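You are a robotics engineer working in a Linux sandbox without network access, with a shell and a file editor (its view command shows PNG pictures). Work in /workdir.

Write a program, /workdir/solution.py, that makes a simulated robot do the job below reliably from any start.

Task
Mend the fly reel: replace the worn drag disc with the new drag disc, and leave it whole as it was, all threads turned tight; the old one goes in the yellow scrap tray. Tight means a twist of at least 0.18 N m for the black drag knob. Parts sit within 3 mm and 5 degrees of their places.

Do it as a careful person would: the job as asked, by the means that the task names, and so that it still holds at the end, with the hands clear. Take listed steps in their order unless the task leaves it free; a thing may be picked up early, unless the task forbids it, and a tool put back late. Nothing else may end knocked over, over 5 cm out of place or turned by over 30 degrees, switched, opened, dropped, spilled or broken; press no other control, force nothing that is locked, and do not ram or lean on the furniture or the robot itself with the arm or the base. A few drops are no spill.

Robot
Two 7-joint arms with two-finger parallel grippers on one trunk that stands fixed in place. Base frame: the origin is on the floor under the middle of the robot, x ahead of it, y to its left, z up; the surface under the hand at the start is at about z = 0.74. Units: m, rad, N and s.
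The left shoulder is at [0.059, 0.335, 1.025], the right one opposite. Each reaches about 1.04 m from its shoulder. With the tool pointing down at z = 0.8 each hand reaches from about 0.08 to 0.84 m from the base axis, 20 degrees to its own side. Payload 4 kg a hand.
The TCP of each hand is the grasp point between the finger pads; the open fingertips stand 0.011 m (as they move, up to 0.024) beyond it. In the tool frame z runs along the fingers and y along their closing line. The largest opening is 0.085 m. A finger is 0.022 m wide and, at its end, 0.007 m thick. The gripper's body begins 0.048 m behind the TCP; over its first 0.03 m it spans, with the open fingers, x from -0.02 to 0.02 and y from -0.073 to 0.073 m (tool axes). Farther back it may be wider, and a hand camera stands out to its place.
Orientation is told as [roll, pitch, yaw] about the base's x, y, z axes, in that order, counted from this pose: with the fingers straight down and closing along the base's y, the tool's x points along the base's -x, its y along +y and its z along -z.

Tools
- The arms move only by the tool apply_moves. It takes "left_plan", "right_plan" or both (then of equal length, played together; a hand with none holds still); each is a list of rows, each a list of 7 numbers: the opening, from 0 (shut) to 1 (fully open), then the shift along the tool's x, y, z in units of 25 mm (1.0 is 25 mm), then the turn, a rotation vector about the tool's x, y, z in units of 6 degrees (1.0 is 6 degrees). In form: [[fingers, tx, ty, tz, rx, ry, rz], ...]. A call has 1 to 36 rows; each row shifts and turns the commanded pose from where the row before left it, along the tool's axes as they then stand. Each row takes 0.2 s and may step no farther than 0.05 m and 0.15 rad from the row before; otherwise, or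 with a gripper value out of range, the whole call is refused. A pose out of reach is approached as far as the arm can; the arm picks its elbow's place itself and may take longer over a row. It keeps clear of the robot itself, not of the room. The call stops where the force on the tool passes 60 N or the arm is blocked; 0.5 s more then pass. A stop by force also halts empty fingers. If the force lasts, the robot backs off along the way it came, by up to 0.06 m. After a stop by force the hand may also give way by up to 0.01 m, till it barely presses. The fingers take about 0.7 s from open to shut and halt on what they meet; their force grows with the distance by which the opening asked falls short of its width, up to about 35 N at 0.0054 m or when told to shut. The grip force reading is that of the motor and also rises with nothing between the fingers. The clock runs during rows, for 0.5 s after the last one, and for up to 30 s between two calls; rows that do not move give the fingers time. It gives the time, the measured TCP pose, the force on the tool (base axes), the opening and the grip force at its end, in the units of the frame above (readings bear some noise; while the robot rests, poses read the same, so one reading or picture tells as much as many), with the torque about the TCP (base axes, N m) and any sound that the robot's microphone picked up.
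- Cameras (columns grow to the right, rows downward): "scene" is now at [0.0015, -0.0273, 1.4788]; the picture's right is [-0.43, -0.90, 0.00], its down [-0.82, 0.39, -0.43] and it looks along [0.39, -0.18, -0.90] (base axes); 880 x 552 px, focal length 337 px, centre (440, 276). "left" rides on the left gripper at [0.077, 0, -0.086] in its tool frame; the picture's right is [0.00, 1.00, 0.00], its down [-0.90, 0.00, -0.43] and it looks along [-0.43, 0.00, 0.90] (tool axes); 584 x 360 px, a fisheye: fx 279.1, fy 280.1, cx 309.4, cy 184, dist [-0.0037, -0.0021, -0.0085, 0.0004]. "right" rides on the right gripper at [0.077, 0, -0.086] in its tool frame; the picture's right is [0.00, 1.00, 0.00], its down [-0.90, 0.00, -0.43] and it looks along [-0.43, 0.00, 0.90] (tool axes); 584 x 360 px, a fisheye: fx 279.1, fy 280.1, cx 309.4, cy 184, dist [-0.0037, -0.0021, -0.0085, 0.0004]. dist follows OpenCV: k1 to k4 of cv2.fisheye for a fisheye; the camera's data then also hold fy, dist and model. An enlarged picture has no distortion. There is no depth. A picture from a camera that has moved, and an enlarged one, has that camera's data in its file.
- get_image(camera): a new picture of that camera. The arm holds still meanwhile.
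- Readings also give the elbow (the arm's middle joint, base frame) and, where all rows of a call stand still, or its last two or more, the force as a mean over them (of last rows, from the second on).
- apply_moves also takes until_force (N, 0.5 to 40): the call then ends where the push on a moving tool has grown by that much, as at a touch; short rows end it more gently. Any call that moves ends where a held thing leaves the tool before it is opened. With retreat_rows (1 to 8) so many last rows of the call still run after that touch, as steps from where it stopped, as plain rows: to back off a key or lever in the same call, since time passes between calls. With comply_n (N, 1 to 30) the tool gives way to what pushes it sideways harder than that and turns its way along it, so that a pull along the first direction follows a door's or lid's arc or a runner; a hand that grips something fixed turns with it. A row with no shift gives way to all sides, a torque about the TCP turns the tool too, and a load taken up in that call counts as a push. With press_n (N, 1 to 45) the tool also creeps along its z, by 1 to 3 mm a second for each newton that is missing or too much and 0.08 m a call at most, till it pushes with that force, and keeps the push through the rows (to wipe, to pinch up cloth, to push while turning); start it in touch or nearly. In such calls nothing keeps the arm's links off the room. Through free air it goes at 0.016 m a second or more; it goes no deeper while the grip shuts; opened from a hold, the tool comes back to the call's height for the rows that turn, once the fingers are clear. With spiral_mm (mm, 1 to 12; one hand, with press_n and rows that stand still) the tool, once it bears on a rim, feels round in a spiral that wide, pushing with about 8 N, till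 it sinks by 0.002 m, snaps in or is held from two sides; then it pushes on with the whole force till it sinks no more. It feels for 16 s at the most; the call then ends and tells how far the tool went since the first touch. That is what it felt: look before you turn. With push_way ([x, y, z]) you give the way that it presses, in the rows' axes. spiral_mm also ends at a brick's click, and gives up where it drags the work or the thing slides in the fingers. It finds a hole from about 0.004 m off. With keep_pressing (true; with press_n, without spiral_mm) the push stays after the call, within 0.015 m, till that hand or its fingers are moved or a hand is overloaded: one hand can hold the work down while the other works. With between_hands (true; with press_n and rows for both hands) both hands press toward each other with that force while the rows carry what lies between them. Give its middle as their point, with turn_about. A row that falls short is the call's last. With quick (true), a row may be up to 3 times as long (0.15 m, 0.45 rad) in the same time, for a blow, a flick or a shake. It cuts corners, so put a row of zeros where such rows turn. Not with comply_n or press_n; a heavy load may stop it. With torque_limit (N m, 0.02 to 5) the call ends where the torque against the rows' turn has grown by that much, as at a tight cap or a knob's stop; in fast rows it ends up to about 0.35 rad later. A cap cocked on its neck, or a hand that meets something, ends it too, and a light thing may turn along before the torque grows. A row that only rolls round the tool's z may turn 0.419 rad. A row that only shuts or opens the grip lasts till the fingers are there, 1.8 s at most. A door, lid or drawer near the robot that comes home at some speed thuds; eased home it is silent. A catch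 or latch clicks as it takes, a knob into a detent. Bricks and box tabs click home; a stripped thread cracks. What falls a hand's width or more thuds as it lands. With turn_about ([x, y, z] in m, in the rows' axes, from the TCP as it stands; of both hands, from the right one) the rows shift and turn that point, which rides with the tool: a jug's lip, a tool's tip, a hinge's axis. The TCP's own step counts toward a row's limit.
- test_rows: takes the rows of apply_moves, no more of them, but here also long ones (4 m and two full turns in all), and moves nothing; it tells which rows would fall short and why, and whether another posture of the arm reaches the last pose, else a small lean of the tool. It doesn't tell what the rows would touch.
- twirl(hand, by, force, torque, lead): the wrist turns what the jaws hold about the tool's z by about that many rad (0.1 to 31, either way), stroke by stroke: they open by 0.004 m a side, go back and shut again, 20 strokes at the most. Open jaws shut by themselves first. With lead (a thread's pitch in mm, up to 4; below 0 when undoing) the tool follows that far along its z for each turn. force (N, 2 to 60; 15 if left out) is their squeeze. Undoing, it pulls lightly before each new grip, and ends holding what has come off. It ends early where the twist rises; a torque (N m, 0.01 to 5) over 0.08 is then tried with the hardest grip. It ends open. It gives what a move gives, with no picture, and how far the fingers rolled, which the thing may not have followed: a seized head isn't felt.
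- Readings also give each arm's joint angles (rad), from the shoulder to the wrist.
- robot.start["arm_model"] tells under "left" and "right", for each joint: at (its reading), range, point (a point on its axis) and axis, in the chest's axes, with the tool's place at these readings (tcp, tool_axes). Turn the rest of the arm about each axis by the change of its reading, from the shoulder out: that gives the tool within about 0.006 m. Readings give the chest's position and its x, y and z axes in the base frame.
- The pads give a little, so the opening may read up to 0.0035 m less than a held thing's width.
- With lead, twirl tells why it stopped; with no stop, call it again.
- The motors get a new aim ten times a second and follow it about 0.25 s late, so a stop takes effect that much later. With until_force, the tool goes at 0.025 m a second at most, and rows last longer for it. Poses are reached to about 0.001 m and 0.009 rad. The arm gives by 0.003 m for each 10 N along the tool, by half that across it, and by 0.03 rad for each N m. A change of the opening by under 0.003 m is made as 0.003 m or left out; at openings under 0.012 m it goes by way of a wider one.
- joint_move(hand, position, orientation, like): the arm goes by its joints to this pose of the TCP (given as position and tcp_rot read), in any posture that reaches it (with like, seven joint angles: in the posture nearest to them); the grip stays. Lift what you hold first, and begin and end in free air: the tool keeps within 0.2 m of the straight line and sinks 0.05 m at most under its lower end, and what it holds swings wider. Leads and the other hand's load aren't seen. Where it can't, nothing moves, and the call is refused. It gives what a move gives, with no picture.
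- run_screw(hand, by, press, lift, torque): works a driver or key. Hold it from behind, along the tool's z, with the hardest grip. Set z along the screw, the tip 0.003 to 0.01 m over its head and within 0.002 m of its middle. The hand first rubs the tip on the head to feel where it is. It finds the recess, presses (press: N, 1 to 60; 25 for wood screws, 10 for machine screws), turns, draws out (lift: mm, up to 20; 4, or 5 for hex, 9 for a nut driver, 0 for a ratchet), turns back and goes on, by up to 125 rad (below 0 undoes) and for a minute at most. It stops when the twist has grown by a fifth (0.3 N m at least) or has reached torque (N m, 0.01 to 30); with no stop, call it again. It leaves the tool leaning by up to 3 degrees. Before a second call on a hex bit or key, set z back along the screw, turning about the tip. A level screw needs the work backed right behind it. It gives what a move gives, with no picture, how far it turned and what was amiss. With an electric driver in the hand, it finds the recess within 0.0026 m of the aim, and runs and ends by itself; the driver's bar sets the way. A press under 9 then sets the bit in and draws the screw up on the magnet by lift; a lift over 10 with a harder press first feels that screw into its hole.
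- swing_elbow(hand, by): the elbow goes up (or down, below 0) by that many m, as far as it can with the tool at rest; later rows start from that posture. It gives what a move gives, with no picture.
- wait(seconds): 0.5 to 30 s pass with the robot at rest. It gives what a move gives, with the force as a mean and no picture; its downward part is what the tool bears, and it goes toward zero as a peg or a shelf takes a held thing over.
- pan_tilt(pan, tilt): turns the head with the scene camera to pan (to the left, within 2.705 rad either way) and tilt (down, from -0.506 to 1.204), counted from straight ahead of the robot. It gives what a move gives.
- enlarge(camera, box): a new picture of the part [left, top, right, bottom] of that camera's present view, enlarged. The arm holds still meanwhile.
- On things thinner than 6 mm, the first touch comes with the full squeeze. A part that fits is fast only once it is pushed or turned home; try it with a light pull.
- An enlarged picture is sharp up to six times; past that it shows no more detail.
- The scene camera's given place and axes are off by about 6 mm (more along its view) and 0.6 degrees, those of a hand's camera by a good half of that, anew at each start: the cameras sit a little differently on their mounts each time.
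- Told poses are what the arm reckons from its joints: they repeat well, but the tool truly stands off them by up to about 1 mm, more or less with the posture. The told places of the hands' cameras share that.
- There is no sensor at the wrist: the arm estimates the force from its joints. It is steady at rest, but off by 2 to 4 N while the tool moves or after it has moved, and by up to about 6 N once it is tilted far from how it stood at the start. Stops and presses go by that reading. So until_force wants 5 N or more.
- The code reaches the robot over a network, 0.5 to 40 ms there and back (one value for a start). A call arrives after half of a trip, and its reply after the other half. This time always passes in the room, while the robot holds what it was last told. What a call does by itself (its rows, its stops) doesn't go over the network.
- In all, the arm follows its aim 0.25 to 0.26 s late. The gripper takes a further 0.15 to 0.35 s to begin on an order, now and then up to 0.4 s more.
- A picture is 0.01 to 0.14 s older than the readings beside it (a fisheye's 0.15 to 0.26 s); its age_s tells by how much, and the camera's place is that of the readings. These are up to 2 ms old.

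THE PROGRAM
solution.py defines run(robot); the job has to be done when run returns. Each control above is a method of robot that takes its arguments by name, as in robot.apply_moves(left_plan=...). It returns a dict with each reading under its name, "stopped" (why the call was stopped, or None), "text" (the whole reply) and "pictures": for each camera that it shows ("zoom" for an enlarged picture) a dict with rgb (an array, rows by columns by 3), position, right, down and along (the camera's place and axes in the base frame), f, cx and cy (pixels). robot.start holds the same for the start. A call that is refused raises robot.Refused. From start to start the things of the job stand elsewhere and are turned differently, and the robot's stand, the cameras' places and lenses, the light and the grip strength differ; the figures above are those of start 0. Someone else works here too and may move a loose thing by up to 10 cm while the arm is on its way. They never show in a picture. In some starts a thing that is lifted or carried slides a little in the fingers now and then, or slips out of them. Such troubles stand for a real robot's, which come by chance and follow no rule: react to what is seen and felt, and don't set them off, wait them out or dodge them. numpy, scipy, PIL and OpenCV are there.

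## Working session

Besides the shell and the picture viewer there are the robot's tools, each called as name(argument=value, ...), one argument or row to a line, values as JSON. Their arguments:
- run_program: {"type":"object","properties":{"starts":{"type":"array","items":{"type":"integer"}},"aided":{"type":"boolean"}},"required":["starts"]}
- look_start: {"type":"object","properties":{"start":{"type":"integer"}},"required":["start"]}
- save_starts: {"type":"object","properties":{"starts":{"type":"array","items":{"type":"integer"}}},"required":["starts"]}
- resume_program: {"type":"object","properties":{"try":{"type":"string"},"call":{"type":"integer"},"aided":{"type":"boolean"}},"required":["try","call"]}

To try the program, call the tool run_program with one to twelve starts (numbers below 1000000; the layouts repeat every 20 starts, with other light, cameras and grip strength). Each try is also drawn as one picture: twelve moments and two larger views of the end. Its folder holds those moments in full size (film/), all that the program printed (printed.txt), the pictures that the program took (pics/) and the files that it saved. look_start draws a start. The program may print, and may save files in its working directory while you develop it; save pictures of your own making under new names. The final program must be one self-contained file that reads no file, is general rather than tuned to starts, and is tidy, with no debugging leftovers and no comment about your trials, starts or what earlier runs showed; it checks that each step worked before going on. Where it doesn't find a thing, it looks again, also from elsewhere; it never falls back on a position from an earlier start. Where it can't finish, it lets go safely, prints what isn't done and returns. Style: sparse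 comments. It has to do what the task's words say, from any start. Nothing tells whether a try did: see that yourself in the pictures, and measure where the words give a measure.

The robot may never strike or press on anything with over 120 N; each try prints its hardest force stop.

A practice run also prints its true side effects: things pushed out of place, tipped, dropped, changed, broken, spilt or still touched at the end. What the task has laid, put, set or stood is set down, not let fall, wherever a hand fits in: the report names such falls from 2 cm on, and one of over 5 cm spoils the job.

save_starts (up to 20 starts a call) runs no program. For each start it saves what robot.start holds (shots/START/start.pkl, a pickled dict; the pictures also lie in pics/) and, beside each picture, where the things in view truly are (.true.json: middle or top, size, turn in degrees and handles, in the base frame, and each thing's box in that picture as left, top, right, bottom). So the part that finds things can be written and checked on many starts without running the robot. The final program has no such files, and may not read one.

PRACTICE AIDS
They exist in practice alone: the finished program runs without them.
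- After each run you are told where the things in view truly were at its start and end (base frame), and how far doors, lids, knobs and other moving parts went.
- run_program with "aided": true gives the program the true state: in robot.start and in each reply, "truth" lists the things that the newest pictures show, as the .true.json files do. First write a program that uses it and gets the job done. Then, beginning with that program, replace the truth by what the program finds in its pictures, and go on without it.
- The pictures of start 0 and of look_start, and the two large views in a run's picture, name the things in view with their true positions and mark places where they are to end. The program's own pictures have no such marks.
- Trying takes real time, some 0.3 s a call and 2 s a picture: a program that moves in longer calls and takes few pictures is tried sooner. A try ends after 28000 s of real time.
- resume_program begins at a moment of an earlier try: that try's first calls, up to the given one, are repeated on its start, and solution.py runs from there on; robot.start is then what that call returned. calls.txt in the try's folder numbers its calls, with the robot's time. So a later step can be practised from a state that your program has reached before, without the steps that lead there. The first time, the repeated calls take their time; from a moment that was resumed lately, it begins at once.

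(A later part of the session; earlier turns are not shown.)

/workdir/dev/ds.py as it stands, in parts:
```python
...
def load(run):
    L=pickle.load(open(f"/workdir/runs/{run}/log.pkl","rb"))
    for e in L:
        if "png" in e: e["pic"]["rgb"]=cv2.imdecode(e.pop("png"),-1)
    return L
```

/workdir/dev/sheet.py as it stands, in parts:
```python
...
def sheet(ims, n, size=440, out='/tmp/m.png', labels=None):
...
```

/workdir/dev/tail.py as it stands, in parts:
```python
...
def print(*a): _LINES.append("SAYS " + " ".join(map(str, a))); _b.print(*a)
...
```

```bash
cd /workdir && ls && ls dev runs && cat dev/sol.py
```

```text
dev
pics
runs
shots
solution.py
start0
dev:
aided.py
col.py
ds.py
geo.py
geo2.py
geo3.py
job0.py
lib0.py
mont.py
sheet.py
sol.py
tail.py
v0.py
v1.py

runs:
002_start0
003_start0
004_start0
005_start0
006_start0
007_start0
008_start0
009_start0
010_start1
010_start2
010_start4
010_start6
011_start1
012_start20
012_start22
012_start3
012_start4
012_start5
012_start7
012_start8
012_start9
013_start22
013_start3
013_start5
013_start7
013_start8
013_start9
"""Mends the fly reel: swaps its worn drag disc for the new one."""
from collections import namedtuple

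import cv2
import numpy as np
from scipy.optimize import minimize
from scipy.spatial.transform import Rotation

UP = np.array([0.0, 0.0, 1.0])
DOWN = -UP
FLAT = np.array([1.0, 1.0, 0.0])
TABLE = 0.74
OPEN = 0.085
WRIST = 0.3095  # TCP to wrist centre
REACH = 0.725  # shoulder to wrist centre
SPINDLE = 0.071  # heights are counted from the table
CARRY = 0.080
THREAD = 0.068  # foot of the knob as it meets the thread
TORQUE = 0.4
STAND_SIZE = (0.125, 0.180)
STAND_AXIS = -0.0137  # spindle, ahead of the stand's middle
TRAY_SIZE = (0.110, 0.120)
TRAY_FLOOR, TRAY_RIM = 0.004, 0.022
PEG = 0.017
GOOD_FIT = 0.4


class Trouble(Exception):
    """A step went wrong and may be tried again."""


class GiveUp(Exception):
    """A step cannot be done."""


def unit(v):
    return v / np.linalg.norm(v, axis=-1, keepdims=True)


def wrap(angle):
    return (angle + np.pi) % (2 * np.pi) - np.pi


def ahead(heading):
    return np.array([np.cos(heading), np.sin(heading), 0.0])


def bearing(v):
    return np.arctan2(v[1], v[0])


def apart(a, b):
    return np.hypot(a[0] - b[0], a[1] - b[1])


def turn(vector):
    return Rotation.from_rotvec(vector).as_matrix()


def swing(a, b):
    """The smallest rotation from direction a to direction b."""
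    axis = np.cross(a, b)
    sine = np.linalg.norm(axis)
    return turn(axis / max(sine, 1e-12) * np.arctan2(sine, a @ b))


def leaning(heading, lean):
    return np.sin(lean) * ahead(heading) + np.cos(lean) * DOWN


def tool_axes(heading, way=DOWN):
    """Fingers along `way`, the camera's side towards `heading`."""
    return swing(DOWN, way) @ np.column_stack([ahead(heading), ahead(heading - np.pi / 2), DOWN])


def fingertip(opening):
    """How far the fingertips stand beyond the TCP."""
    return np.sqrt(0.05715 ** 2 - (0.03716 - (OPEN - opening) / 2) ** 2) - 0.03242


# Shapes of the parts

NEAR, FAR = 1, -1


def edge(radius, depth=0.0, side=0, count=40, at=(0.0, 0.0), lobes=0.0):
    """A circular edge, in mm below the top face: points, their neighbours, and whence they are seen."""
    def points(angle):
        r = radius + lobes * np.cos(10 * angle)
        return np.column_stack([at[0] + r * np.cos(angle), at[1] + r * np.sin(angle), 0 * r - depth]) / 1000

    angle = np.linspace(0, 2 * np.pi, count, endpoint=False)
    return np.column_stack([points(angle), points(angle + 0.02), side * np.cos(angle), side * np.sin(angle)])


def knob_edges(lobes, count):
    return [edge(13.07, 0, 0, count, lobes=0.9 * lobes), edge(14.5, 1.65, 0, count, lobes=lobes),
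            edge(14.5, 11.2, NEAR, count, lobes=lobes)]


class Part:
    def __init__(self, name, width, height, seat, bite, radii, rough, exact=None):
        self.name, self.width, self.height, self.seat = name, width, height, seat
        self.bite = bite  # fingertips above the foot when gripping
        self.radii = radii
        self.round = exact is None
        self.rough = np.vstack(rough)
        self.exact = np.vstack(exact or rough)


SPOOL_RIMS = [edge(29.5), edge(30, 0.5, NEAR), edge(30, 2, NEAR), edge(4.7, count=16)]
SPOOL_MARKS = [edge(3.62, count=10, at=16.55 * ahead(a)) for a in np.radians(np.arange(22.5, 360, 45))]
SPOOL_MARKS += [edge(3.9, -2, count=12, at=(0, 24)), edge(4.2, -9.5, count=12, at=(0, -24))]
DISC_RIMS = [edge(20), edge(20, 3, NEAR), edge(6.52, count=24), edge(6.52, 3, FAR, 24), edge(4.57, 3, FAR, 24)]
SCORE_MARKS = [edge(r + d, -0.1, count=16) for r in (10, 13.5, 17) for d in (-0.4, 0.4)]

KNOB = Part("drag knob", 0.029, 0.024, 0.062, 0.013, (14.3,), knob_edges(0, 40), knob_edges(0.45, 80))
SPOOL = Part("spool", 0.060, 0.025, 0.037, 0.007, (29.8,), SPOOL_RIMS, SPOOL_RIMS + SPOOL_MARKS)
PLATE = Part("pressure plate", 0.037, 0.008, 0.046, 0.0015, (18.2, 5.0),
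             [edge(17.67), edge(18.5, 0.85, NEAR), edge(18.5, 7.2, NEAR), edge(5.4, count=24), edge(4.5, 0.8, FAR, 24)])
WORN = Part("worn disc", 0.042, 0.009, 0.037, 0.0015, (20.4, 6.3), DISC_RIMS + SCORE_MARKS)
NEW = Part("new disc", 0.042, 0.009, 0.037, 0.0015, (20.2, 6.3), DISC_RIMS)
FRAME = Part("reel frame", 0.066, 0.0, 0.037, 0.0, (10.0, 31.5),
             [edge(10), edge(30.7, 1.5), edge(32.4, 1.5), edge(30.6, 6.5, FAR)])
TIP = np.vstack([edge(2, count=24), edge(3, 1, count=24), edge(3, 7, NEAR, 24)])
BENEATH = {NEW: FRAME, PLATE: NEW, SPOOL: PLATE, KNOB: SPOOL}

Pose = namedtuple("Pose", "top axes score")  # top: middle of the top face


# Vision

class View:
    def __init__(self, picture, shift=0.0):
        self.lens = picture
        self.rgb = picture["rgb"]
        self.eye = np.array(picture["position"], float) + shift
        self.axes = np.array([picture[key] for key in ("right", "down", "along")], float)

    def project(self, points):
        lens = self.lens
        x, y, z = np.moveaxis(np.float32(points - self.eye) @ np.float32(self.axes.T), -1, 0)
        if lens.get("model") == "fisheye":
            r = np.hypot(x, y) + 1e-9
            angle = np.arctan2(r, z)
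            scale = angle * np.polyval([*lens["dist"][::-1], 1], angle ** 2) / r
        else:
            scale = 1 / np.maximum(z, 1e-3)
        return np.float32(np.stack([lens["cx"] + lens["f"] * x * scale,
                                    lens["cy"] + lens.get("fy", lens["f"]) * y * scale], -1))

    def box(self, points):
        """The part of the picture that shows these points."""
        pixels = self.project(np.array(points))
        size = np.array(self.rgb.shape[1::-1])
        low = np.clip(pixels.min(0), 0, size - 24)
        return [int(v) for v in (*low, *np.clip(pixels.max(0), low + 24, size))]

    def from_above(self, grid):
        return cv2.remap(self.rgb, self.project(grid), None, cv2.INTER_LINEAR)


def plane(centre, half, step):
    span = np.arange(-half, half + step / 2, step)
    return centre + np.stack(np.broadcast_arrays(span[None, :], span[:, None], 0), -1)


def gradients(rgb, blur):
    """Products xx, xy, yy of the gradients, summed over the colours."""
    light = cv2.GaussianBlur(np.log(np.float32(rgb) + 20), (0, 0), blur)
    x, y = cv2.Sobel(light, -1, 1, 0) * blur / 8, cv2.Sobel(light, -1, 0, 1) * blur / 8
    return np.float32(np.dstack([(x * x).sum(2), (x * y).sum(2), (y * y).sum(2)]))


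def support(view, field, edges, top, axes, shifts=np.zeros((1, 3))):
    """How well the picture bears out these edges, up to 1, for each shift of the pose."""
    points = top + edges[:, :3] @ axes.T
    x, y = unit(view.project(top + edges[:, 3:6] @ axes.T) - view.project(points) + 1e-6).T
    xx, xy, yy = cv2.split(cv2.remap(field, view.project(points + shifts[:, None]), None, cv2.INTER_LINEAR))
    along = np.sqrt(np.abs(xx * x * x + 2 * xy * x * y + yy * y * y))
    across = np.sqrt(np.abs(xx * y * y - 2 * xy * x * y + yy * x * x))
    return ((across - along) / (across + along + 0.03)).mean(1)


def visible(edges, view, top, axes):
    facing = edges[:, 6:] @ unit(((view.eye - top) @ axes)[:2])
    return edges[(facing > 0.45) | ~edges[:, 6:].any(1)]


def refine(view, field, part, top, axes, free_tilt):
    edges = visible(part.exact, view, top, axes)
    ray = unit(top - view.eye)
    moves = np.array([view.axes[0], np.cross(ray, view.axes[0]), 5 * ray]) / 1000
    turns = 0.05 * np.eye(3)[[free_tilt, free_tilt, not part.round]]

    def pose(x):
        return top + x[:3] @ moves, axes @ turn(x[3:] @ turns)

    count = 3 + len(turns)
    simplex = np.vstack([np.zeros(count), 0.25 * np.eye(count)])
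    best = minimize(lambda x: -support(view, field, edges, *pose(x))[0], simplex[0], method="Nelder-Mead",
                    options=dict(initial_simplex=simplex, xatol=0.02, fatol=1e-4, maxfev=400))
    return Pose(*pose(best.x), -best.fun)


def fit(view, part, guess, tilts=(UP,), span=0.010):
    """The pose of a part that lies near `guess` in an enlarged picture."""
    ray = unit(guess - view.eye)
    pixels_per_mm = view.lens["f"] / (1000 * (guess - view.eye) @ view.axes[2])
    coarse, fine = (gradients(view.rgb, max(1.0, mm * pixels_per_mm)) for mm in (0.35, 0.16))
    across = unit(np.cross(ray, view.axes[0]))
    shifts = plane(np.zeros(3), span, 0.0006).reshape(-1, 3) @ np.array([np.cross(across, ray), across, ray])
    starts = []
    for axis in tilts:
        axes = swing(UP, axis)
        edges = visible(part.rough, view, guess, axes)
        for top in guess + np.arange(-0.012, 0.0121, 0.003)[:, None] * ray:
            scores = support(view, coarse, edges, top, axes, shifts)
            starts.append(Pose(top + shifts[scores.argmax()], axes, scores.max()))
    poses = []
    for top, axes, _ in sorted(starts, key=lambda pose: -pose.score)[:4]:
        if not part.round:
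            spins = axes @ turn(np.radians(np.arange(0, 360, 2.5))[:, None] * UP)
            axes = max(spins, key=lambda a: support(view, coarse, visible(part.exact, view, top, a), top, a)[0])
        top, axes, _ = refine(view, coarse, part, top, axes, len(tilts) > 1)
        poses.append(refine(view, fine, part, top, axes, len(tilts) > 1))
    pose = max(poses, key=lambda pose: pose.score)
    if part in (NEW, WORN):
        scored = support(view, fine, np.vstack(SCORE_MARKS), pose.top, pose.axes)[0] > 0.15
        if scored != (part is WORN):
            return pose._replace(score=0.0)
    return pose


def spindle_tip(view, guess):
    shifts = plane(np.zeros(3), 0.0008, 0.0001).reshape(-1, 3)
    scores = support(view, gradients(view.rgb, 1.5), visible(TIP, view, guess, np.eye(3)), guess, np.eye(3), shifts)
    return guess + shifts[scores.argmax()] * (scores.max() > GOOD_FIT)


def circles(view, part, centre, half, heights, count=4):
    """Likely places of a part's top face in a wide picture, best first."""
    x, y, _ = np.moveaxis(plane(np.zeros(3), 36, 1), -1, 0)
    rings = [np.exp(-((np.hypot(x, y) - r) / 0.7) ** 2) for r in part.radii]
    kernel = sum(ring / ring.sum() for ring in rings) / len(rings) * np.exp(2j * np.arctan2(y, x))
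    found = []
    for height in heights:
        grid = plane(centre * FLAT + height * UP, half, 0.001)
        xx, xy, yy = cv2.split(gradients(view.from_above(grid), 0.8))
        total = xx + yy + 0.03 ** 2
        scores = cv2.filter2D((xx - yy) / total, -1, kernel.real) + cv2.filter2D(2 * xy / total, -1, kernel.imag)
        peaks = (scores == cv2.dilate(scores, np.ones((21, 21)))) & (scores > 0.15)
        found += zip(scores[peaks], grid[peaks])
    places = []
    for _, place in sorted(found, key=lambda item: -item[0]):
        if len(places) < count and all(unit(place - view.eye) @ unit(p - view.eye)
                                       < np.cos(0.008 / np.linalg.norm(p - view.eye)) for p in places):
            places.append(place)
    return places


class ColourMap:
    """The table seen from above, sorted by colour relative to its green top."""
    STEP = 0.002

    def __init__(self, view, centre, half):
        self.grid = plane(centre, half, self.STEP)
        rgb = view.from_above(self.grid)
        light = np.log(cv2.GaussianBlur(np.float32(rgb), (0, 0), 1) + 8)
        red, blue = light[..., 0] - light[..., 1], light[..., 2] - light[..., 1]
        top = (red < 0.05) & (blue < 0.05) & (blue > -0.6) & (red + blue < -0.12)
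        if top.any():
            red, blue = red - np.median(red[top]), blue - np.median(blue[top])
        self.green = np.hypot(red, blue) < 0.12
        self.blue = (blue > 0.2) & (np.abs(red) < 0.16) & rgb.any(2)
        self.yellow = (blue < -0.65) & (red > 0.2) & (red < 0.7)

    def rectangle(self, mask, size):
        """Middle and heading of a rectangle of that colour on the table, or None."""
        signed = np.float32(mask) - np.float32(self.green)
        offsets = plane(np.zeros(3), 0.13, self.STEP)
        best = (0.6, None)
        for heading in np.radians(np.arange(-88, 89, 2)):
            beyond = np.maximum(np.abs(offsets @ ahead(heading)) - size[0] / 2,
                                np.abs(offsets @ ahead(heading + np.pi / 2)) - size[1] / 2)
            inside, around = beyond < 0, (beyond > 0) & (beyond < 0.02)
            scores = cv2.filter2D(signed, -1, inside / inside.sum() - around / around.sum())
            if scores.max() > best[0]:
                best = scores.max(), (self.grid.reshape(-1, 3)[scores.argmax()], heading)
        return best[1]

    def clearance(self):
        green = cv2.medianBlur(np.uint8(self.green), 5)
        return cv2.distanceTransform(green, cv2.DIST_L2, 5) * self.STEP


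# Motion

class Arm:
    def __init__(self, robot, hand):
        self.robot, self.hand = robot, hand
        self.side = 1 if hand == "left" else -1
        self.shoulder = np.array([0.059, 0.335 * self.side, 1.025])
        self.read(robot.start)
        self.resync()
        self.grip = min(1.0, self.opening / OPEN)
        self.camera = View(robot.start["pictures"][hand])
        self.camera_eye = (self.camera.eye - self.p) @ self.axes
        self.camera_axes = self.camera.axes @ self.axes
        self.camera_error = np.zeros(3)
        self.calibrated = self.resting = self.settled = False

    def read(self, reply):
        self.p = np.array(reply[self.hand + "_position"])
        self.axes = Rotation.from_euler("xyz", reply[self.hand + "_tcp_rot"]).as_matrix() @ tool_axes(np.pi)
        self.opening = reply[self.hand + "_width"]
        self.wrist_roll = reply[self.hand + "_joint angles"][6]
        self.elbow = np.array(reply[self.hand + "_elbow"])
        return reply

    def resync(self):
        self.aim, self.aim_axes = self.p, self.axes

    def stretch(self, p, way=DOWN):
        return np.linalg.norm(p - WRIST * way - self.shoulder, axis=-1)

    def azimuth(self, p):
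        return bearing(p - self.shoulder)

    def lean_for(self, p):
        """The least outward lean of the fingers that brings p within reach."""
        leans = np.arange(0, 0.6, 0.02)
        return next((a for a in leans if self.stretch(p, leaning(self.azimuth(p), a)) <= REACH), np.inf)

    def drawn_in(self, p, way=DOWN):
        while self.stretch(p, way) > REACH and apart(p, self.shoulder) > 0.3:
            p = p - 0.002 * ahead(self.azimuth(p))
        return p

    @property
    def heading(self):
        """Counted so that a turn to any other heading stays within the wrist's range."""
        rough = self.azimuth(self.aim) - self.side * self.wrist_roll
        return rough + wrap(bearing(swing(self.aim_axes[:, 2], DOWN) @ self.aim_axes[:, 0]) - rough)

    def play(self, rows, **options):
        self.resting = self.settled = False
        rows = [[float(v) for v in row] for row in rows]
        for i in range(0, len(rows), 36):
            reply = self.read(self.robot.apply_moves(**{self.hand + "_plan": rows[i:i + 36]}, **options))
            stop = reply["stopped"]
            if stop and "changed by as much" in stop:
                return True
            if stop or any("out of reach" in key for key in reply):
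                self.resync()
                raise Trouble(stop or f"the {self.hand} arm fell short")
        return False

    def go(self, p, heading=None, way=DOWN, step=0.035, **options):
        """Moves in a straight line; tells whether a touch ended the move."""
        first, first_way = self.heading, self.aim_axes[:, 2]
        last = first if heading is None else self.azimuth(p) + np.clip(wrap(heading - self.azimuth(p)), -2.8, 2.8)
        shift = p - self.aim
        angle = abs(last - first) + 1.1 * np.linalg.norm(way - first_way)
        count = int(max(np.linalg.norm(shift) / step, angle / 0.13)) + 1
        frames = [tool_axes(first + t * (last - first), unit(first_way + t * (way - first_way)))
                  for t in np.linspace(0, 1, count + 1)]
        touched = self.play([[self.grip, *(shift @ a / count / 0.025),
                              *(Rotation.from_matrix(a.T @ b).as_rotvec() / np.radians(6))]
                             for a, b in zip(frames, frames[1:])], **options)
        if touched:
            self.aim = self.aim + unit(shift) * ((self.p - self.aim) @ unit(shift))
        else:
            self.aim = p + 0.3 * (self.p - p)
        self.aim_axes = frames[-1] @ turn(0.3 * Rotation.from_matrix(frames[-1].T @ self.axes).as_rotvec())
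        self.way = way
        return touched

    def lower(self, p, force=6, step=0.002):
        return self.go(p, way=self.way, step=step, until_force=force)

    def rise(self, height, step=0.015):
        if self.aim[2] < height:
            way = self.aim_axes[:, 2]
            self.go(self.drawn_in(self.aim * FLAT + height * UP, way), way=way, step=step)

    def jaws(self, opening):
        self.grip = min(1.0, opening / OPEN)
        self.play([[self.grip, 0, 0, 0, 0, 0, 0]])

    def twirl(self, **options):
        self.resting = self.settled = False
        reply = self.read(self.robot.twirl(hand=self.hand, **options))
        self.resync()
        self.grip = min(1.0, self.opening / OPEN)
        return reply["stopped"] or ""

    def rest(self):
        if not self.resting:
            self.rise(TABLE + 0.14, step=0.03)
            self.go(np.array([0.35, 0.38 * self.side, 1.0]), 0.0)
            self.resting = True

    def picture(self, around=None, radius=None):
        """A picture from the hand: the whole view, or enlarged around a point."""
        if not self.settled:
            self.read(self.robot.wait(seconds=0.5))
            self.settled = True
        if around is None:
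            return View(self.robot.get_image(camera=self.hand)["pictures"][self.hand], self.axes @ self.camera_error)
        self.camera.eye = self.p + self.axes @ (self.camera_eye + self.camera_error)
        self.camera.axes = self.camera_axes @ self.axes.T
        box = self.camera.box([around + radius * ahead(a) for a in np.arange(0, 2 * np.pi, 0.4)])
        reply = self.robot.enlarge(camera=self.hand, box=box)
        return View(reply["pictures"]["zoom"], self.axes @ self.camera_error)

    def examine(self, part, guess, tilts=(UP,), span=0.010):
        pose = fit(self.picture(guess, part.width / 2 + span + 0.002), part, guess, tilts, span)
        return pose if pose.score > GOOD_FIT else None
```

```bash
cd /workdir && cat dev/tail.py dev/job0.py dev/ds.py dev/sheet.py
```

```text
# ---- development wrapper
import pickle as _pk, time as _tm
np.set_printoptions(precision=4, suppress=True, linewidth=220)
LOG, TAG, _LINES = [], [""], []
import builtins as _b
def _p(text): _LINES.append(text)
def print(*a): _LINES.append("SAYS " + " ".join(map(str, a))); _b.print(*a)
class _Robot:
    def __init__(s, r): s._r = r; s.start = r.start; s.Refused = r.Refused; s.last = r.start
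    def __getattr__(s, name):
        f = getattr(s._r, name)
        def call(**k):
            rep = f(**k)
            if "clock" in rep: s.last = rep
            if rep.get("pictures"):
                hand = k.get("camera"); l = s.last
                e = dict(tag=TAG[0], cam=hand, box=k.get("box"), pic=list(rep["pictures"].values())[0], truth=rep.get("truth"), t=l["clock"])
                if hand in ("left", "right"):
                    e.update(hand=hand, p=np.array(l[hand+"_position"]), R=Rotation.from_euler("xyz", l[hand+"_tcp_rot"]).as_matrix() @ tool_axes(np.pi), w=l[hand+"_width"])
                LOG.append(e); _p(f"   pic {len(LOG)-1} {hand} {k.get('box','')} {TAG[0]}")
            elif name != "wait" and "clock" in rep:
                h = k.get("hand") or ("left" if "left_plan" in k else "right")
                opts = {a: b for a, b in k.items() if not a.endswith("_plan") and a != "hand"}
                extra = {a: b for a, b in rep.items() if not a.startswith(("left_", "right_", "chest", "head", "stop")) and "allow" not in a and a not in ("text", "clock", "truth", "pictures")}
                _p(f"{rep['clock']:.1f} {name} {h} {opts or ''} p{np.array(rep[h+'_position'])} rot{rep[h+'_tcp_rot']} w{rep[h+'_width']} F{rep[h+'_wrist_force']} q3,7 {rep[h+'_joint angles'][2]} {rep[h+'_joint angles'][6]} ey {rep[h+'_elbow'][1]:.2f} {(rep['stopped'] or '')[:110]} {str(extra)[:200] if extra else ''}")
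            return rep
        return call
_fit = fit
_NAMES = {"drag knob": "black drag knob", "spool": "gold reel spool", "pressure plate": "brass pressure plate", "worn disc": "worn drag disc", "new disc": "new drag disc"}
def fit(view, part, guess, tilts=(UP,), span=0.010):
    t0 = _tm.process_time(); pose = _fit(view, part, guess, tilts, span)
    e = LOG[-1]; e.setdefault("fits", []).append(dict(part=part.name, guess=guess, tilts=np.array(tilts), span=span, top=pose.top, axes=pose.axes, score=pose.score, eye=view.eye))
    t = [t for t in e["truth"] or [] if t["name"] == _NAMES.get(part.name)]
    err = "err %s tilt %s" % (np.round((pose.top-[*t[0]["centre"][:2], t[0]["foot_top_z"][0]+part.height])*1e3, 1), t[0]["tilt"]) if t else ""
    _p(f"   fit {part.name} n{len(tilts)} score {pose.score:.2f} top {pose.top} d {np.round((pose.top-guess)*1e3,1)} tilt {np.degrees(np.arccos(min(1,pose.axes[2,2]))):.1f} spin {np.degrees(bearing(pose.axes[:,0])):.0f} {err} cpu {_tm.process_time()-t0:.1f}")
    return pose
_run = run
def run(robot):
    try:
        _run(_Robot(robot))
    finally:
        for e in LOG:
            e["pic"] = dict(e["pic"]); e["png"] = cv2.imencode(".png", e["pic"].pop("rgb"), [cv2.IMWRITE_PNG_COMPRESSION, 1])[1]
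        _pk.dump(LOG, open("log.pkl", "wb"))
        open("trace.txt", "w").write("\n".join(_LINES))

def run(robot):
    L, R = Arm(robot, "left"), Arm(robot, "right")
    robot.pan_tilt(pan=0.0, tilt=0.9)
    L.rest(); R.rest()
    r = robot.get_image(camera="scene"); wide = View(r["pictures"]["scene"])
    box = wide.box([[x, y, TABLE] for x in (0.28, 0.92) for y in (-0.4, 0.45)])
    r = robot.enlarge(camera="scene", box=box)
    T = {t["name"]: t for t in r["truth"]}
    top = lambda n: np.array([*T[n]["centre"][:2], T[n]["foot_top_z"][1]])
    knob = top("black drag knob"); h = np.radians(T["fly reel frame"]["yaw"]+90)
    for a, part, P in ((min((L, R), key=lambda a: a.stretch(knob)), KNOB, knob), (L, NEW, top("new drag disc"))):
        (R if a is L else L).rest()
        m = np.array([0.02, 0, 0.06]); az = a.azimuth(P)
        for hh, lean in ((h, 0), (az+1.3, 0), (az-1.3, 0), (az, 0.5), (az, 0.25)):
            way = leaning(az, lean)
            a.go(a.drawn_in(P - tool_axes(hh, way) @ m, way), hh, way)
            TAG[0] = "calib " + part.name
            a.picture(P, part.width/2+0.014)
            if hh == h: TAG[0] = "wide " + part.name; a.picture()
    L.rest()
    P = np.array(T["worn tray"]["top"]); az = R.azimuth(P); way = leaning(az, 0.15)
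    R.go(R.drawn_in(P*FLAT-0.07*ahead(az)+0.83*UP, way), az, way)
    TAG[0] = "tray"; R.picture()
    P = P*FLAT+0.75*UP
    R.go(R.drawn_in(P-0.03*ahead(az)+0.11*UP), az); R.picture()
import pickle, numpy as np, cv2
def load(run):
    L=pickle.load(open(f"/workdir/runs/{run}/log.pkl","rb"))
    for e in L:
        if "png" in e: e["pic"]["rgb"]=cv2.imdecode(e.pop("png"),-1)
    return L
import sys; sys.path.insert(0,'/workdir/dev')
from ds import *
import cv2
def sheet(ims, n, size=440, out='/tmp/m.png', labels=None):
    tiles=[]
    for i,im in enumerate(ims):
        s=size/max(im.shape[:2]); t=cv2.resize(im,None,fx=s,fy=s,interpolation=cv2.INTER_AREA if s<1 else cv2.INTER_CUBIC)
        if t.ndim==2: t=np.dstack([t]*3)
        t=np.ascontiguousarray(t)
        if labels: cv2.putText(t,str(labels[i]),(4,14),0,0.5,(255,255,255),1)
        tiles.append(t)
    h=max(t.shape[0] for t in tiles); w=max(t.shape[1] for t in tiles)
    W=np.zeros((h*((len(tiles)+n-1)//n),w*n,3),np.uint8)
    for i,t in enumerate(tiles): W[(i//n)*h:(i//n)*h+t.shape[0],(i%n)*w:(i%n)*w+t.shape[1]]=t
    cv2.imwrite(out,W[...,::-1])
if __name__=="__main__":
    L=load(sys.argv[1]); idx=[int(a) for a in sys.argv[3:]]
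    sheet([L[i]['pic']['rgb'] for i in idx],int(sys.argv[2]),labels=[f"{i} {L[i]['tag']}" for i in idx])
```

```bash
cd /workdir && cat dev/aided.py
```

```text
import numpy as np, pickle
from scipy.spatial.transform import Rotation as Rot
np.set_printoptions(precision=4, suppress=True, linewidth=200)
R0 = np.diag([-1.0, 1.0, -1.0])
UP = np.array([0,0,1.0])
def ori(yaw, lean=0.0):
    return Rot.from_euler("z", yaw).as_matrix() @ Rot.from_euler("y", lean).as_matrix() @ R0
def wrap(a): return (a+np.pi)%(2*np.pi)-np.pi
def tip(w): return 0.011+np.sqrt(0.05715**2-(0.03716-(0.085-w)/2)**2)-0.04342
LOG=[]
class Lost(Exception): pass
class Arm:
    def __init__(s, robot, hand):
        s.r, s.h = robot, hand
        s.side = 1 if hand=="left" else -1
        s.sh = np.array([0.059,0.335*s.side,1.025])
        s.take(robot.start); s.grip = 1.0; s.sync()
    def sync(s):
        s.cp, s.cR = s.p.copy(), s.R.copy()
    def take(s, r):
        h = s.h
        s.last = r
        s.p = np.array(r[h+"_position"]); s.R = Rot.from_euler("xyz", r[h+"_tcp_rot"]).as_matrix() @ R0
        s.w = r[h+"_width"]; s.F = np.array(r[h+"_wrist_force"]); s.M = np.array(r[h+"_moment"]); s.q = np.array(r[h+"_joint angles"])
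        return r
    def stretch(s, p):
        return np.linalg.norm(np.array(p)+0.3095*UP-s.sh)
    def show(s, tag, r=None):
        r = r or s.last
        print(tag, s.h, "t", r.get("clock"), "p", s.p, "rot", r.get(s.h+"_tcp_rot"), "w", s.w, "F", s.F, "Mz", s.M[2], "q3,7", s.q[[2,6]], (r["stopped"] or "")[:200],{k:v for k,v in r.items() if not k.startswith(("left_","right_","chest","head","stopped","hardest","stops")) and "allow" not in k and k not in ("text","stopped","clock","truth","pictures")})
    def go(s, p, yaw=None, step=0.035, **k):
        p = np.array(p, float)
        A = s.cR @ R0
        y0 = np.arctan2(A[1,0],A[0,0])
        az = np.arctan2(*(s.cp-s.sh)[1::-1])
        est = az+np.pi-s.side*s.q[6]
        y0 = est+wrap(y0-est)
        y1 = y0 if yaw is None else np.pi+wrap(yaw-np.pi)
        t0 = Rot.from_matrix(ori(y0).T @ s.cR).as_rotvec()
        d = p-s.cp
        n = int(max(1, np.ceil(np.linalg.norm(d)/step), np.ceil((abs(y1-y0)+np.linalg.norm(t0))/0.14)))
        Rs = [ori(y0+(y1-y0)*i/n) @ Rot.from_rotvec(t0*(1-i/n)).as_matrix() for i in range(n+1)]
        rows = [[float(v) for v in (s.grip, *(a.T@d/n/0.025), *(Rot.from_matrix(a.T@b).as_rotvec()/np.radians(6)))] for a,b in zip(Rs,Rs[1:])]
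        for i in range(0, n, 36):
            r = s.take(s.r.apply_moves(**{s.h+"_plan": rows[i:i+36]}, **k))
            if r["stopped"]: break
        s.show("go %s" % np.round(p,4), r)
        s.cR = Rs[-1]
        if r["stopped"]:
            u = d/np.linalg.norm(d); s.cp = s.cp+u*((s.p-s.cp)@u)
            if "changed by as much" not in r["stopped"]: s.sync(); print("!!!!", r["stopped"])
        else:
            s.cp = p+0.3*(s.p-p)
            s.cR = s.cR @ Rot.from_rotvec(0.3*Rot.from_matrix(s.cR.T@s.R).as_rotvec()).as_matrix()
            if np.linalg.norm(s.p-p)>0.003: print("!!!! short"); s.sync()
        return r
    def jaws(s, w):
        s.grip = float(np.clip(w/0.085, 0, 1))
        r = s.take(s.r.apply_moves(**{s.h+"_plan": [[s.grip,0,0,0,0,0,0]]}))
        s.show("jaws %.4f" % w, r)
    def log(s, tag, r):
        p = list(r["pictures"].values())[0]
        LOG.append(dict(tag=tag, hand=s.h, p=s.p.copy(), R=s.R.copy(), w=s.w, pic=p, truth=r.get("truth")))
        return {t["name"]:t for t in r.get("truth") or []}
    def fish(s, tag):
        return s.log(tag, s.r.get_image(camera=s.h))
    def zoom(s, tag, X, rad):
        a = s.R @ np.array([-0.4315,0,0.9021]); ri = s.R @ np.array([0,1.,0]); dn = s.R @ np.array([-0.9021,0,-0.4315])
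        d = np.asarray(X) - (s.p + s.R @ np.array([0.077,0,-0.086]))
        x,y,z = d@ri, d@dn, d@a
        th = np.arctan2(np.hypot(x,y), z); k = th/max(np.hypot(x,y),1e-9)
        u,v = 309.4+279.1*x*k, 184+280.1*y*k
        half = 279*np.arctan(rad/np.linalg.norm(d))
        box=[int(max(0,u-half)),int(max(0,v-half*0.6)),int(min(584,u+half)),int(min(360,v+half*0.6))]
        return s.log(tag, s.r.enlarge(camera=s.h, box=box))
NAME = dict(knob="black drag knob", spool="gold reel spool", plate="brass pressure plate", worn="worn drag disc", new="new drag disc", tray="yellow scrap tray", frame="fly reel frame")
W = dict(knob=.029, spool=.06, plate=.037, worn=.042, new=.042)
H = dict(knob=.024, spool=.025, plate=.008, worn=.009, new=.009)
TIP = dict(knob=.013, spool=.007, plate=.001, worn=.001, new=.001)
SEAT = dict(knob=.062, spool=.037, plate=.046, worn=.037, new=.037)
def foot(t): return np.array([*t["centre"][:2], t["foot_top_z"][0]])
class Job:
    def __init__(s, robot):
        s.r = robot; s.L = Arm(robot,"left"); s.Rr = Arm(robot,"right"); s.at = {}
    def scene(s, tag):
        s.L.log(tag+" wide", s.r.get_image(camera="scene"))
        T = s.L.log(tag, s.r.enlarge(camera="scene", box=[280,160,600,360]))
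        for k,n in NAME.items():
            if n in T: s.note(k,T[n])
        return T
    def note(s,k,t):
        f = foot(t)
        if k in s.at and np.linalg.norm(f-s.at[k])>0.004: print("!!!! moved",k,s.at[k],f,t["tilt"],t["yaw"])
        s.at[k]=f
        if k=="frame": s.yaw = np.radians(t["yaw"]+270)
    def rest(s,a):
        a.go([*a.cp[:2], max(a.cp[2],0.90)]); a.go([0.40,0.42*a.side,0.98],np.pi)
    def look(s,a,k,yaw):
        for i in range(3):
            f = s.at[k].copy()
            back = ori(yaw)[:,0]*-0.025
            a.go(f*[1,1,0]+back+[0,0,max(f[2]+H[k]+0.075,0.86)],yaw)
            T = a.fish("wide "+k)
            a.zoom("near "+k, f+H[k]*UP, W[k]/2+0.015)
            for kk,n in NAME.items():
                if n in T: s.note(kk,T[n])
            if np.linalg.norm(f-s.at[k])<0.005: return T[NAME[k]]
    def pick(s,a,k,yaw):
        a.jaws(min(0.085,W[k]+0.016))
        t = s.look(a,k,yaw)
        if t["tilt"]>10: raise RuntimeError("tilted %s"%t)
        f = s.at[k]
        g = f+(TIP[k]+tip(W[k]))*UP
        a.go(g+0.03*UP,yaw)
        a.go(g,yaw,step=0.005,until_force=8)
        a.jaws(0)
        s.lift(a,k)
    def lift(s,a,k):
        a.go([*a.cp[:2],0.82+TIP[k]+tip(W[k])],step=0.015)
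        s.held(a,k)
    def held(s,a,k):
        T = a.zoom("held "+k, a.p-(TIP[k]+tip(W[k])-H[k])*UP, W[k]/2+0.015)
        t = T.get(NAME[k])
        if t: print("   in hand",k,a.R.T@(foot(t)-a.p),"nominal",TIP[k]+tip(W[k]),"tilt",t["tilt"])
        if a.w < W[k]-0.006 or not t or np.linalg.norm(foot(t)-a.p)>0.055:
            raise Lost()
        return foot(t)-a.p
    def put(s,a,k,P,yaw):
        a.go([*P[:2],a.cp[2]],yaw)
        off = s.held(a,k)
        a.go(P-off+0.008*UP,yaw)
        a.go(P-off-0.006*UP,yaw,step=0.002,until_force=5)
        if a.w < W[k]-0.006: raise Lost()
        a.jaws(min(0.085,W[k]+0.012))
        a.go([*a.cp[:2],0.87])
        s.at[k]=P
    def mount(s,a,k):
        back = ori(s.yaw)[:,0]*-0.035
        a.go([*(s.axis+back)[:2],0.83+TIP[k]+tip(W[k])],s.yaw)
        T = a.zoom("reel for "+k, s.axis+0.785*UP, 0.05)
        s.note("frame",T[NAME["frame"]])
        s.axis = (s.at["frame"]+ori(s.yaw)[:,0]*-0.0137)*[1,1,0]
        off = s.held(a,k)
        P = s.axis+(0.74+SEAT[k])*UP
        a.go([*(P-off)[:2],a.cp[2]],s.yaw)
        a.go([*(P-off)[:2],0.817-off[2]],s.yaw)
        a.go(P-off-0.004*UP,s.yaw,step=0.002,until_force=6)
        if a.w < W[k]-0.006: raise Lost()
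        print("   seat error",k,(a.p+off-P))
        s.at[k]=P
        if k!="knob":
            a.jaws(min(0.085,W[k]+0.012))
            a.go([*a.cp[:2],0.87])
            a.zoom("seated "+k,P+H[k]*UP,0.045)
    def carry(s,a,k,yaw,fn,have=False):
        for i in range(3):
            try:
                if not have: s.pick(a,k,yaw)
                return fn()
            except Lost:
                have=False
                print("!!!! lost",k)
                a.fish("lost "+k); a.jaws(0.085); s.rest(a); s.scene("after loss")
    def work(s):
        L,Rr = s.L,s.Rr
        s.r.pan_tilt(pan=0.0,tilt=0.9)
        s.rest(L); s.rest(Rr)
        s.scene("survey")
        s.axis = s.at["spool"]*[1,1,0]
        a,b = (L,Rr) if L.stretch(s.axis+0.88*UP)<max(0.70,Rr.stretch(s.axis+0.88*UP)) else (Rr,L)
        print("main",a.h,a.stretch(s.axis+0.88*UP))
        s.look(a,"spool",s.yaw); s.axis = s.at["spool"]*[1,1,0]
        for dy,z,back in ((1.5,0.87,0.02),(-1.5,0.87,0.02),(0,0.93,0.05)):
            y = s.yaw+dy
            a.go(s.axis+z*UP-ori(y)[:,0]*back,y)
            a.zoom("calib",s.axis+0.802*UP,0.042)
        s.look(a,"knob",s.yaw); s.axis = s.at["spool"]*[1,1,0]
        a.jaws(0)
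        a.go(s.axis+0.862*UP,s.yaw)
        a.go(s.axis+0.84*UP,s.yaw,step=0.002,until_force=5)
        a.go(s.axis+0.865*UP,s.yaw)
        a.jaws(0.045)
        rolled=0
        for i in range(6):
            a.go(s.axis+(0.839+rolled/6283)*UP,None,step=0.01)
            r = a.take(s.r.twirl(hand=a.h,by=-13,lead=-1.0,force=30)); a.show("twirl"); a.sync(); a.grip=a.w/0.085
            rolled -= r["fingers rolled"]
            if r["stopped"]: break
        a.grip=0
        fw = ori(s.yaw)[:,0]; sd = np.array([-fw[1],fw[0],0])
        spot = lambda u: s.axis+0.74*UP-0.135*fw+u*sd
        s.lift(a,"knob")
        s.carry(a,"knob",s.yaw,lambda: s.put(a,"knob",spot(0.085*a.side),s.yaw),have=True)
        s.carry(a,"spool",s.yaw,lambda: s.put(a,"spool",spot(0),s.yaw))
        s.at["plate"]=s.axis+0.786*UP; s.at["worn"]=s.axis+0.777*UP
        s.carry(a,"plate",s.yaw,lambda: s.put(a,"plate",spot(-0.085*a.side),s.yaw))
        relay = s.axis*[1,0,0]+0.74*UP-[0.05,0,0]+[0,-0.19,0]
        def tray(h):
            h.go([*(s.at["tray"][:2]-[0.04,0]),0.88],np.pi)
            T = h.fish("wide tray"); s.note("tray",T[NAME["tray"]])
            s.put(h,"worn",s.at["tray"]+[-0.015,0,0.004],np.pi)
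            h.zoom("in tray",s.at["worn"],0.08)
        if a.stretch(s.at["tray"]+[-0.015,0,0.12])<0.725:
            s.carry(a,"worn",s.yaw,lambda: tray(a))
        else:
            relay = np.array([s.axis[0]-0.1,s.axis[1]-0.19,0.74])
            s.carry(a,"worn",s.yaw,lambda: s.put(a,"worn",relay,np.pi))
            s.rest(a)
            s.carry(b,"worn",np.pi,lambda: tray(b))
            s.rest(b)
        if a.stretch(s.at["new"]+0.1*UP)>0.725:
            relay = np.array([s.axis[0]-0.1,s.axis[1]+0.19,0.74])
            s.rest(a)
            s.carry(b,"new",np.pi,lambda: s.put(b,"new",relay,np.pi))
            s.rest(b)
        for k in ("new","plate","spool","knob"):
            s.carry(a,k,s.yaw,lambda: s.mount(a,k))
        rolled=0
        for i in range(6):
            r = a.take(s.r.twirl(hand=a.h,by=13,lead=1.0,force=30,torque=0.4)); a.show("twirl"); a.sync(); a.grip=a.w/0.085
            rolled += r["fingers rolled"]
            if r["stopped"]: break
            a.go(s.axis+max(0.839,0.845-rolled/6283)*UP,None,step=0.01)
        a.go(s.axis+0.87*UP)
        s.look(a,"knob",s.yaw)
        s.rest(a)
        s.scene("end")
def run(robot):
    try:
        Job(robot).work()
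    finally:
        pickle.dump(LOG, open("log.pkl","wb"))
```

```bash
cd /workdir && cat > dev/t1.py <<'E'
import sys; sys.path.insert(0,'dev')
from ds import *; from sheet import sheet
import sol; from sol import *
np.set_printoptions(precision=4, suppress=True, linewidth=200)
runs=['013_start3','013_start5','013_start7','013_start8','013_start9','013_start22','012_start4']
ims=[]
for r in runs:
    L=load(r)
    print(r,len(L),[ (i,e['tag'],e['cam']) for i,e in enumerate(L)] if r==runs[0] else '')
    ims.append(L[1]['pic']['rgb'])
    if r==runs[0]:
        for t in L[1]['truth']: print(t)
        print({k:v for k,v in L[1]['pic'].items() if k!='rgb'}, L[1]['pic']['rgb'].shape)
sheet(ims,3,size=600)
E
python3 dev/t1.py
```

```text
013_start3 16 [(0, '', 'scene'), (1, '', 'scene'), (2, 'calib drag knob', 'left'), (3, 'wide drag knob', 'left'), (4, 'calib drag knob', 'left'), (5, 'calib drag knob', 'left'), (6, 'calib drag knob', 'left'), (7, 'calib drag knob', 'left'), (8, 'calib new disc', 'left'), (9, 'wide new disc', 'left'), (10, 'calib new disc', 'left'), (11, 'calib new disc', 'left'), (12, 'calib new disc', 'left'), (13, 'calib new disc', 'left'), (14, 'tray', 'right'), (15, 'tray', 'right')]
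{'name': 'fly reel frame', 'centre': [0.551, 0.078, 0.774], 'size': [0.18, 0.125, 0.069], 'yaw': -110.0, 'tilt': 0, 'foot_top_z': [0.74, 0.809]}
{'name': 'new drag disc', 'centre': [0.625, 0.24, 0.761], 'size': [0.042, 0.042, 0.009], 'yaw': -90.0, 'tilt': 0, 'foot_top_z': [0.757, 0.766]}
{'name': 'gold reel spool', 'centre': [0.538, 0.082, 0.794], 'size': [0.06, 0.06, 0.035], 'yaw': -110.0, 'tilt': 0, 'foot_top_z': [0.777, 0.812]}
{'name': 'black drag knob', 'centre': [0.538, 0.082, 0.814], 'size': [0.029, 0.029, 0.024], 'yaw': -110.0, 'tilt': 0, 'foot_top_z': [0.802, 0.826]}
{'name': 'worn tray', 'top': [0.651, -0.13, 0.744], 'size': [0.114, 0.104], 'yaw': -94.0}
{'name': 'reel parts board', 'centre': [0.66, 0.295, 0.751], 'size': [0.19, 0.15, 0.022], 'yaw': -90.0, 'tilt': 0, 'foot_top_z': [0.74, 0.762]}
{'position': array([0.0229, 0.    , 1.4951]), 'right': array([ 0.0004, -1.    ,  0.    ]), 'down': array([-0.7847, -0.0003, -0.6199]), 'along': array([ 0.6199,  0.0002, -0.7847]), 'f': 777.8, 'cx': 466.8, 'cy': 219.3, 'age_s': 0.04} (552, 880, 3)
013_start5 16 
013_start7 16 
013_start8 16 
013_start9 16 
013_start22 16 
012_start4 14 
```

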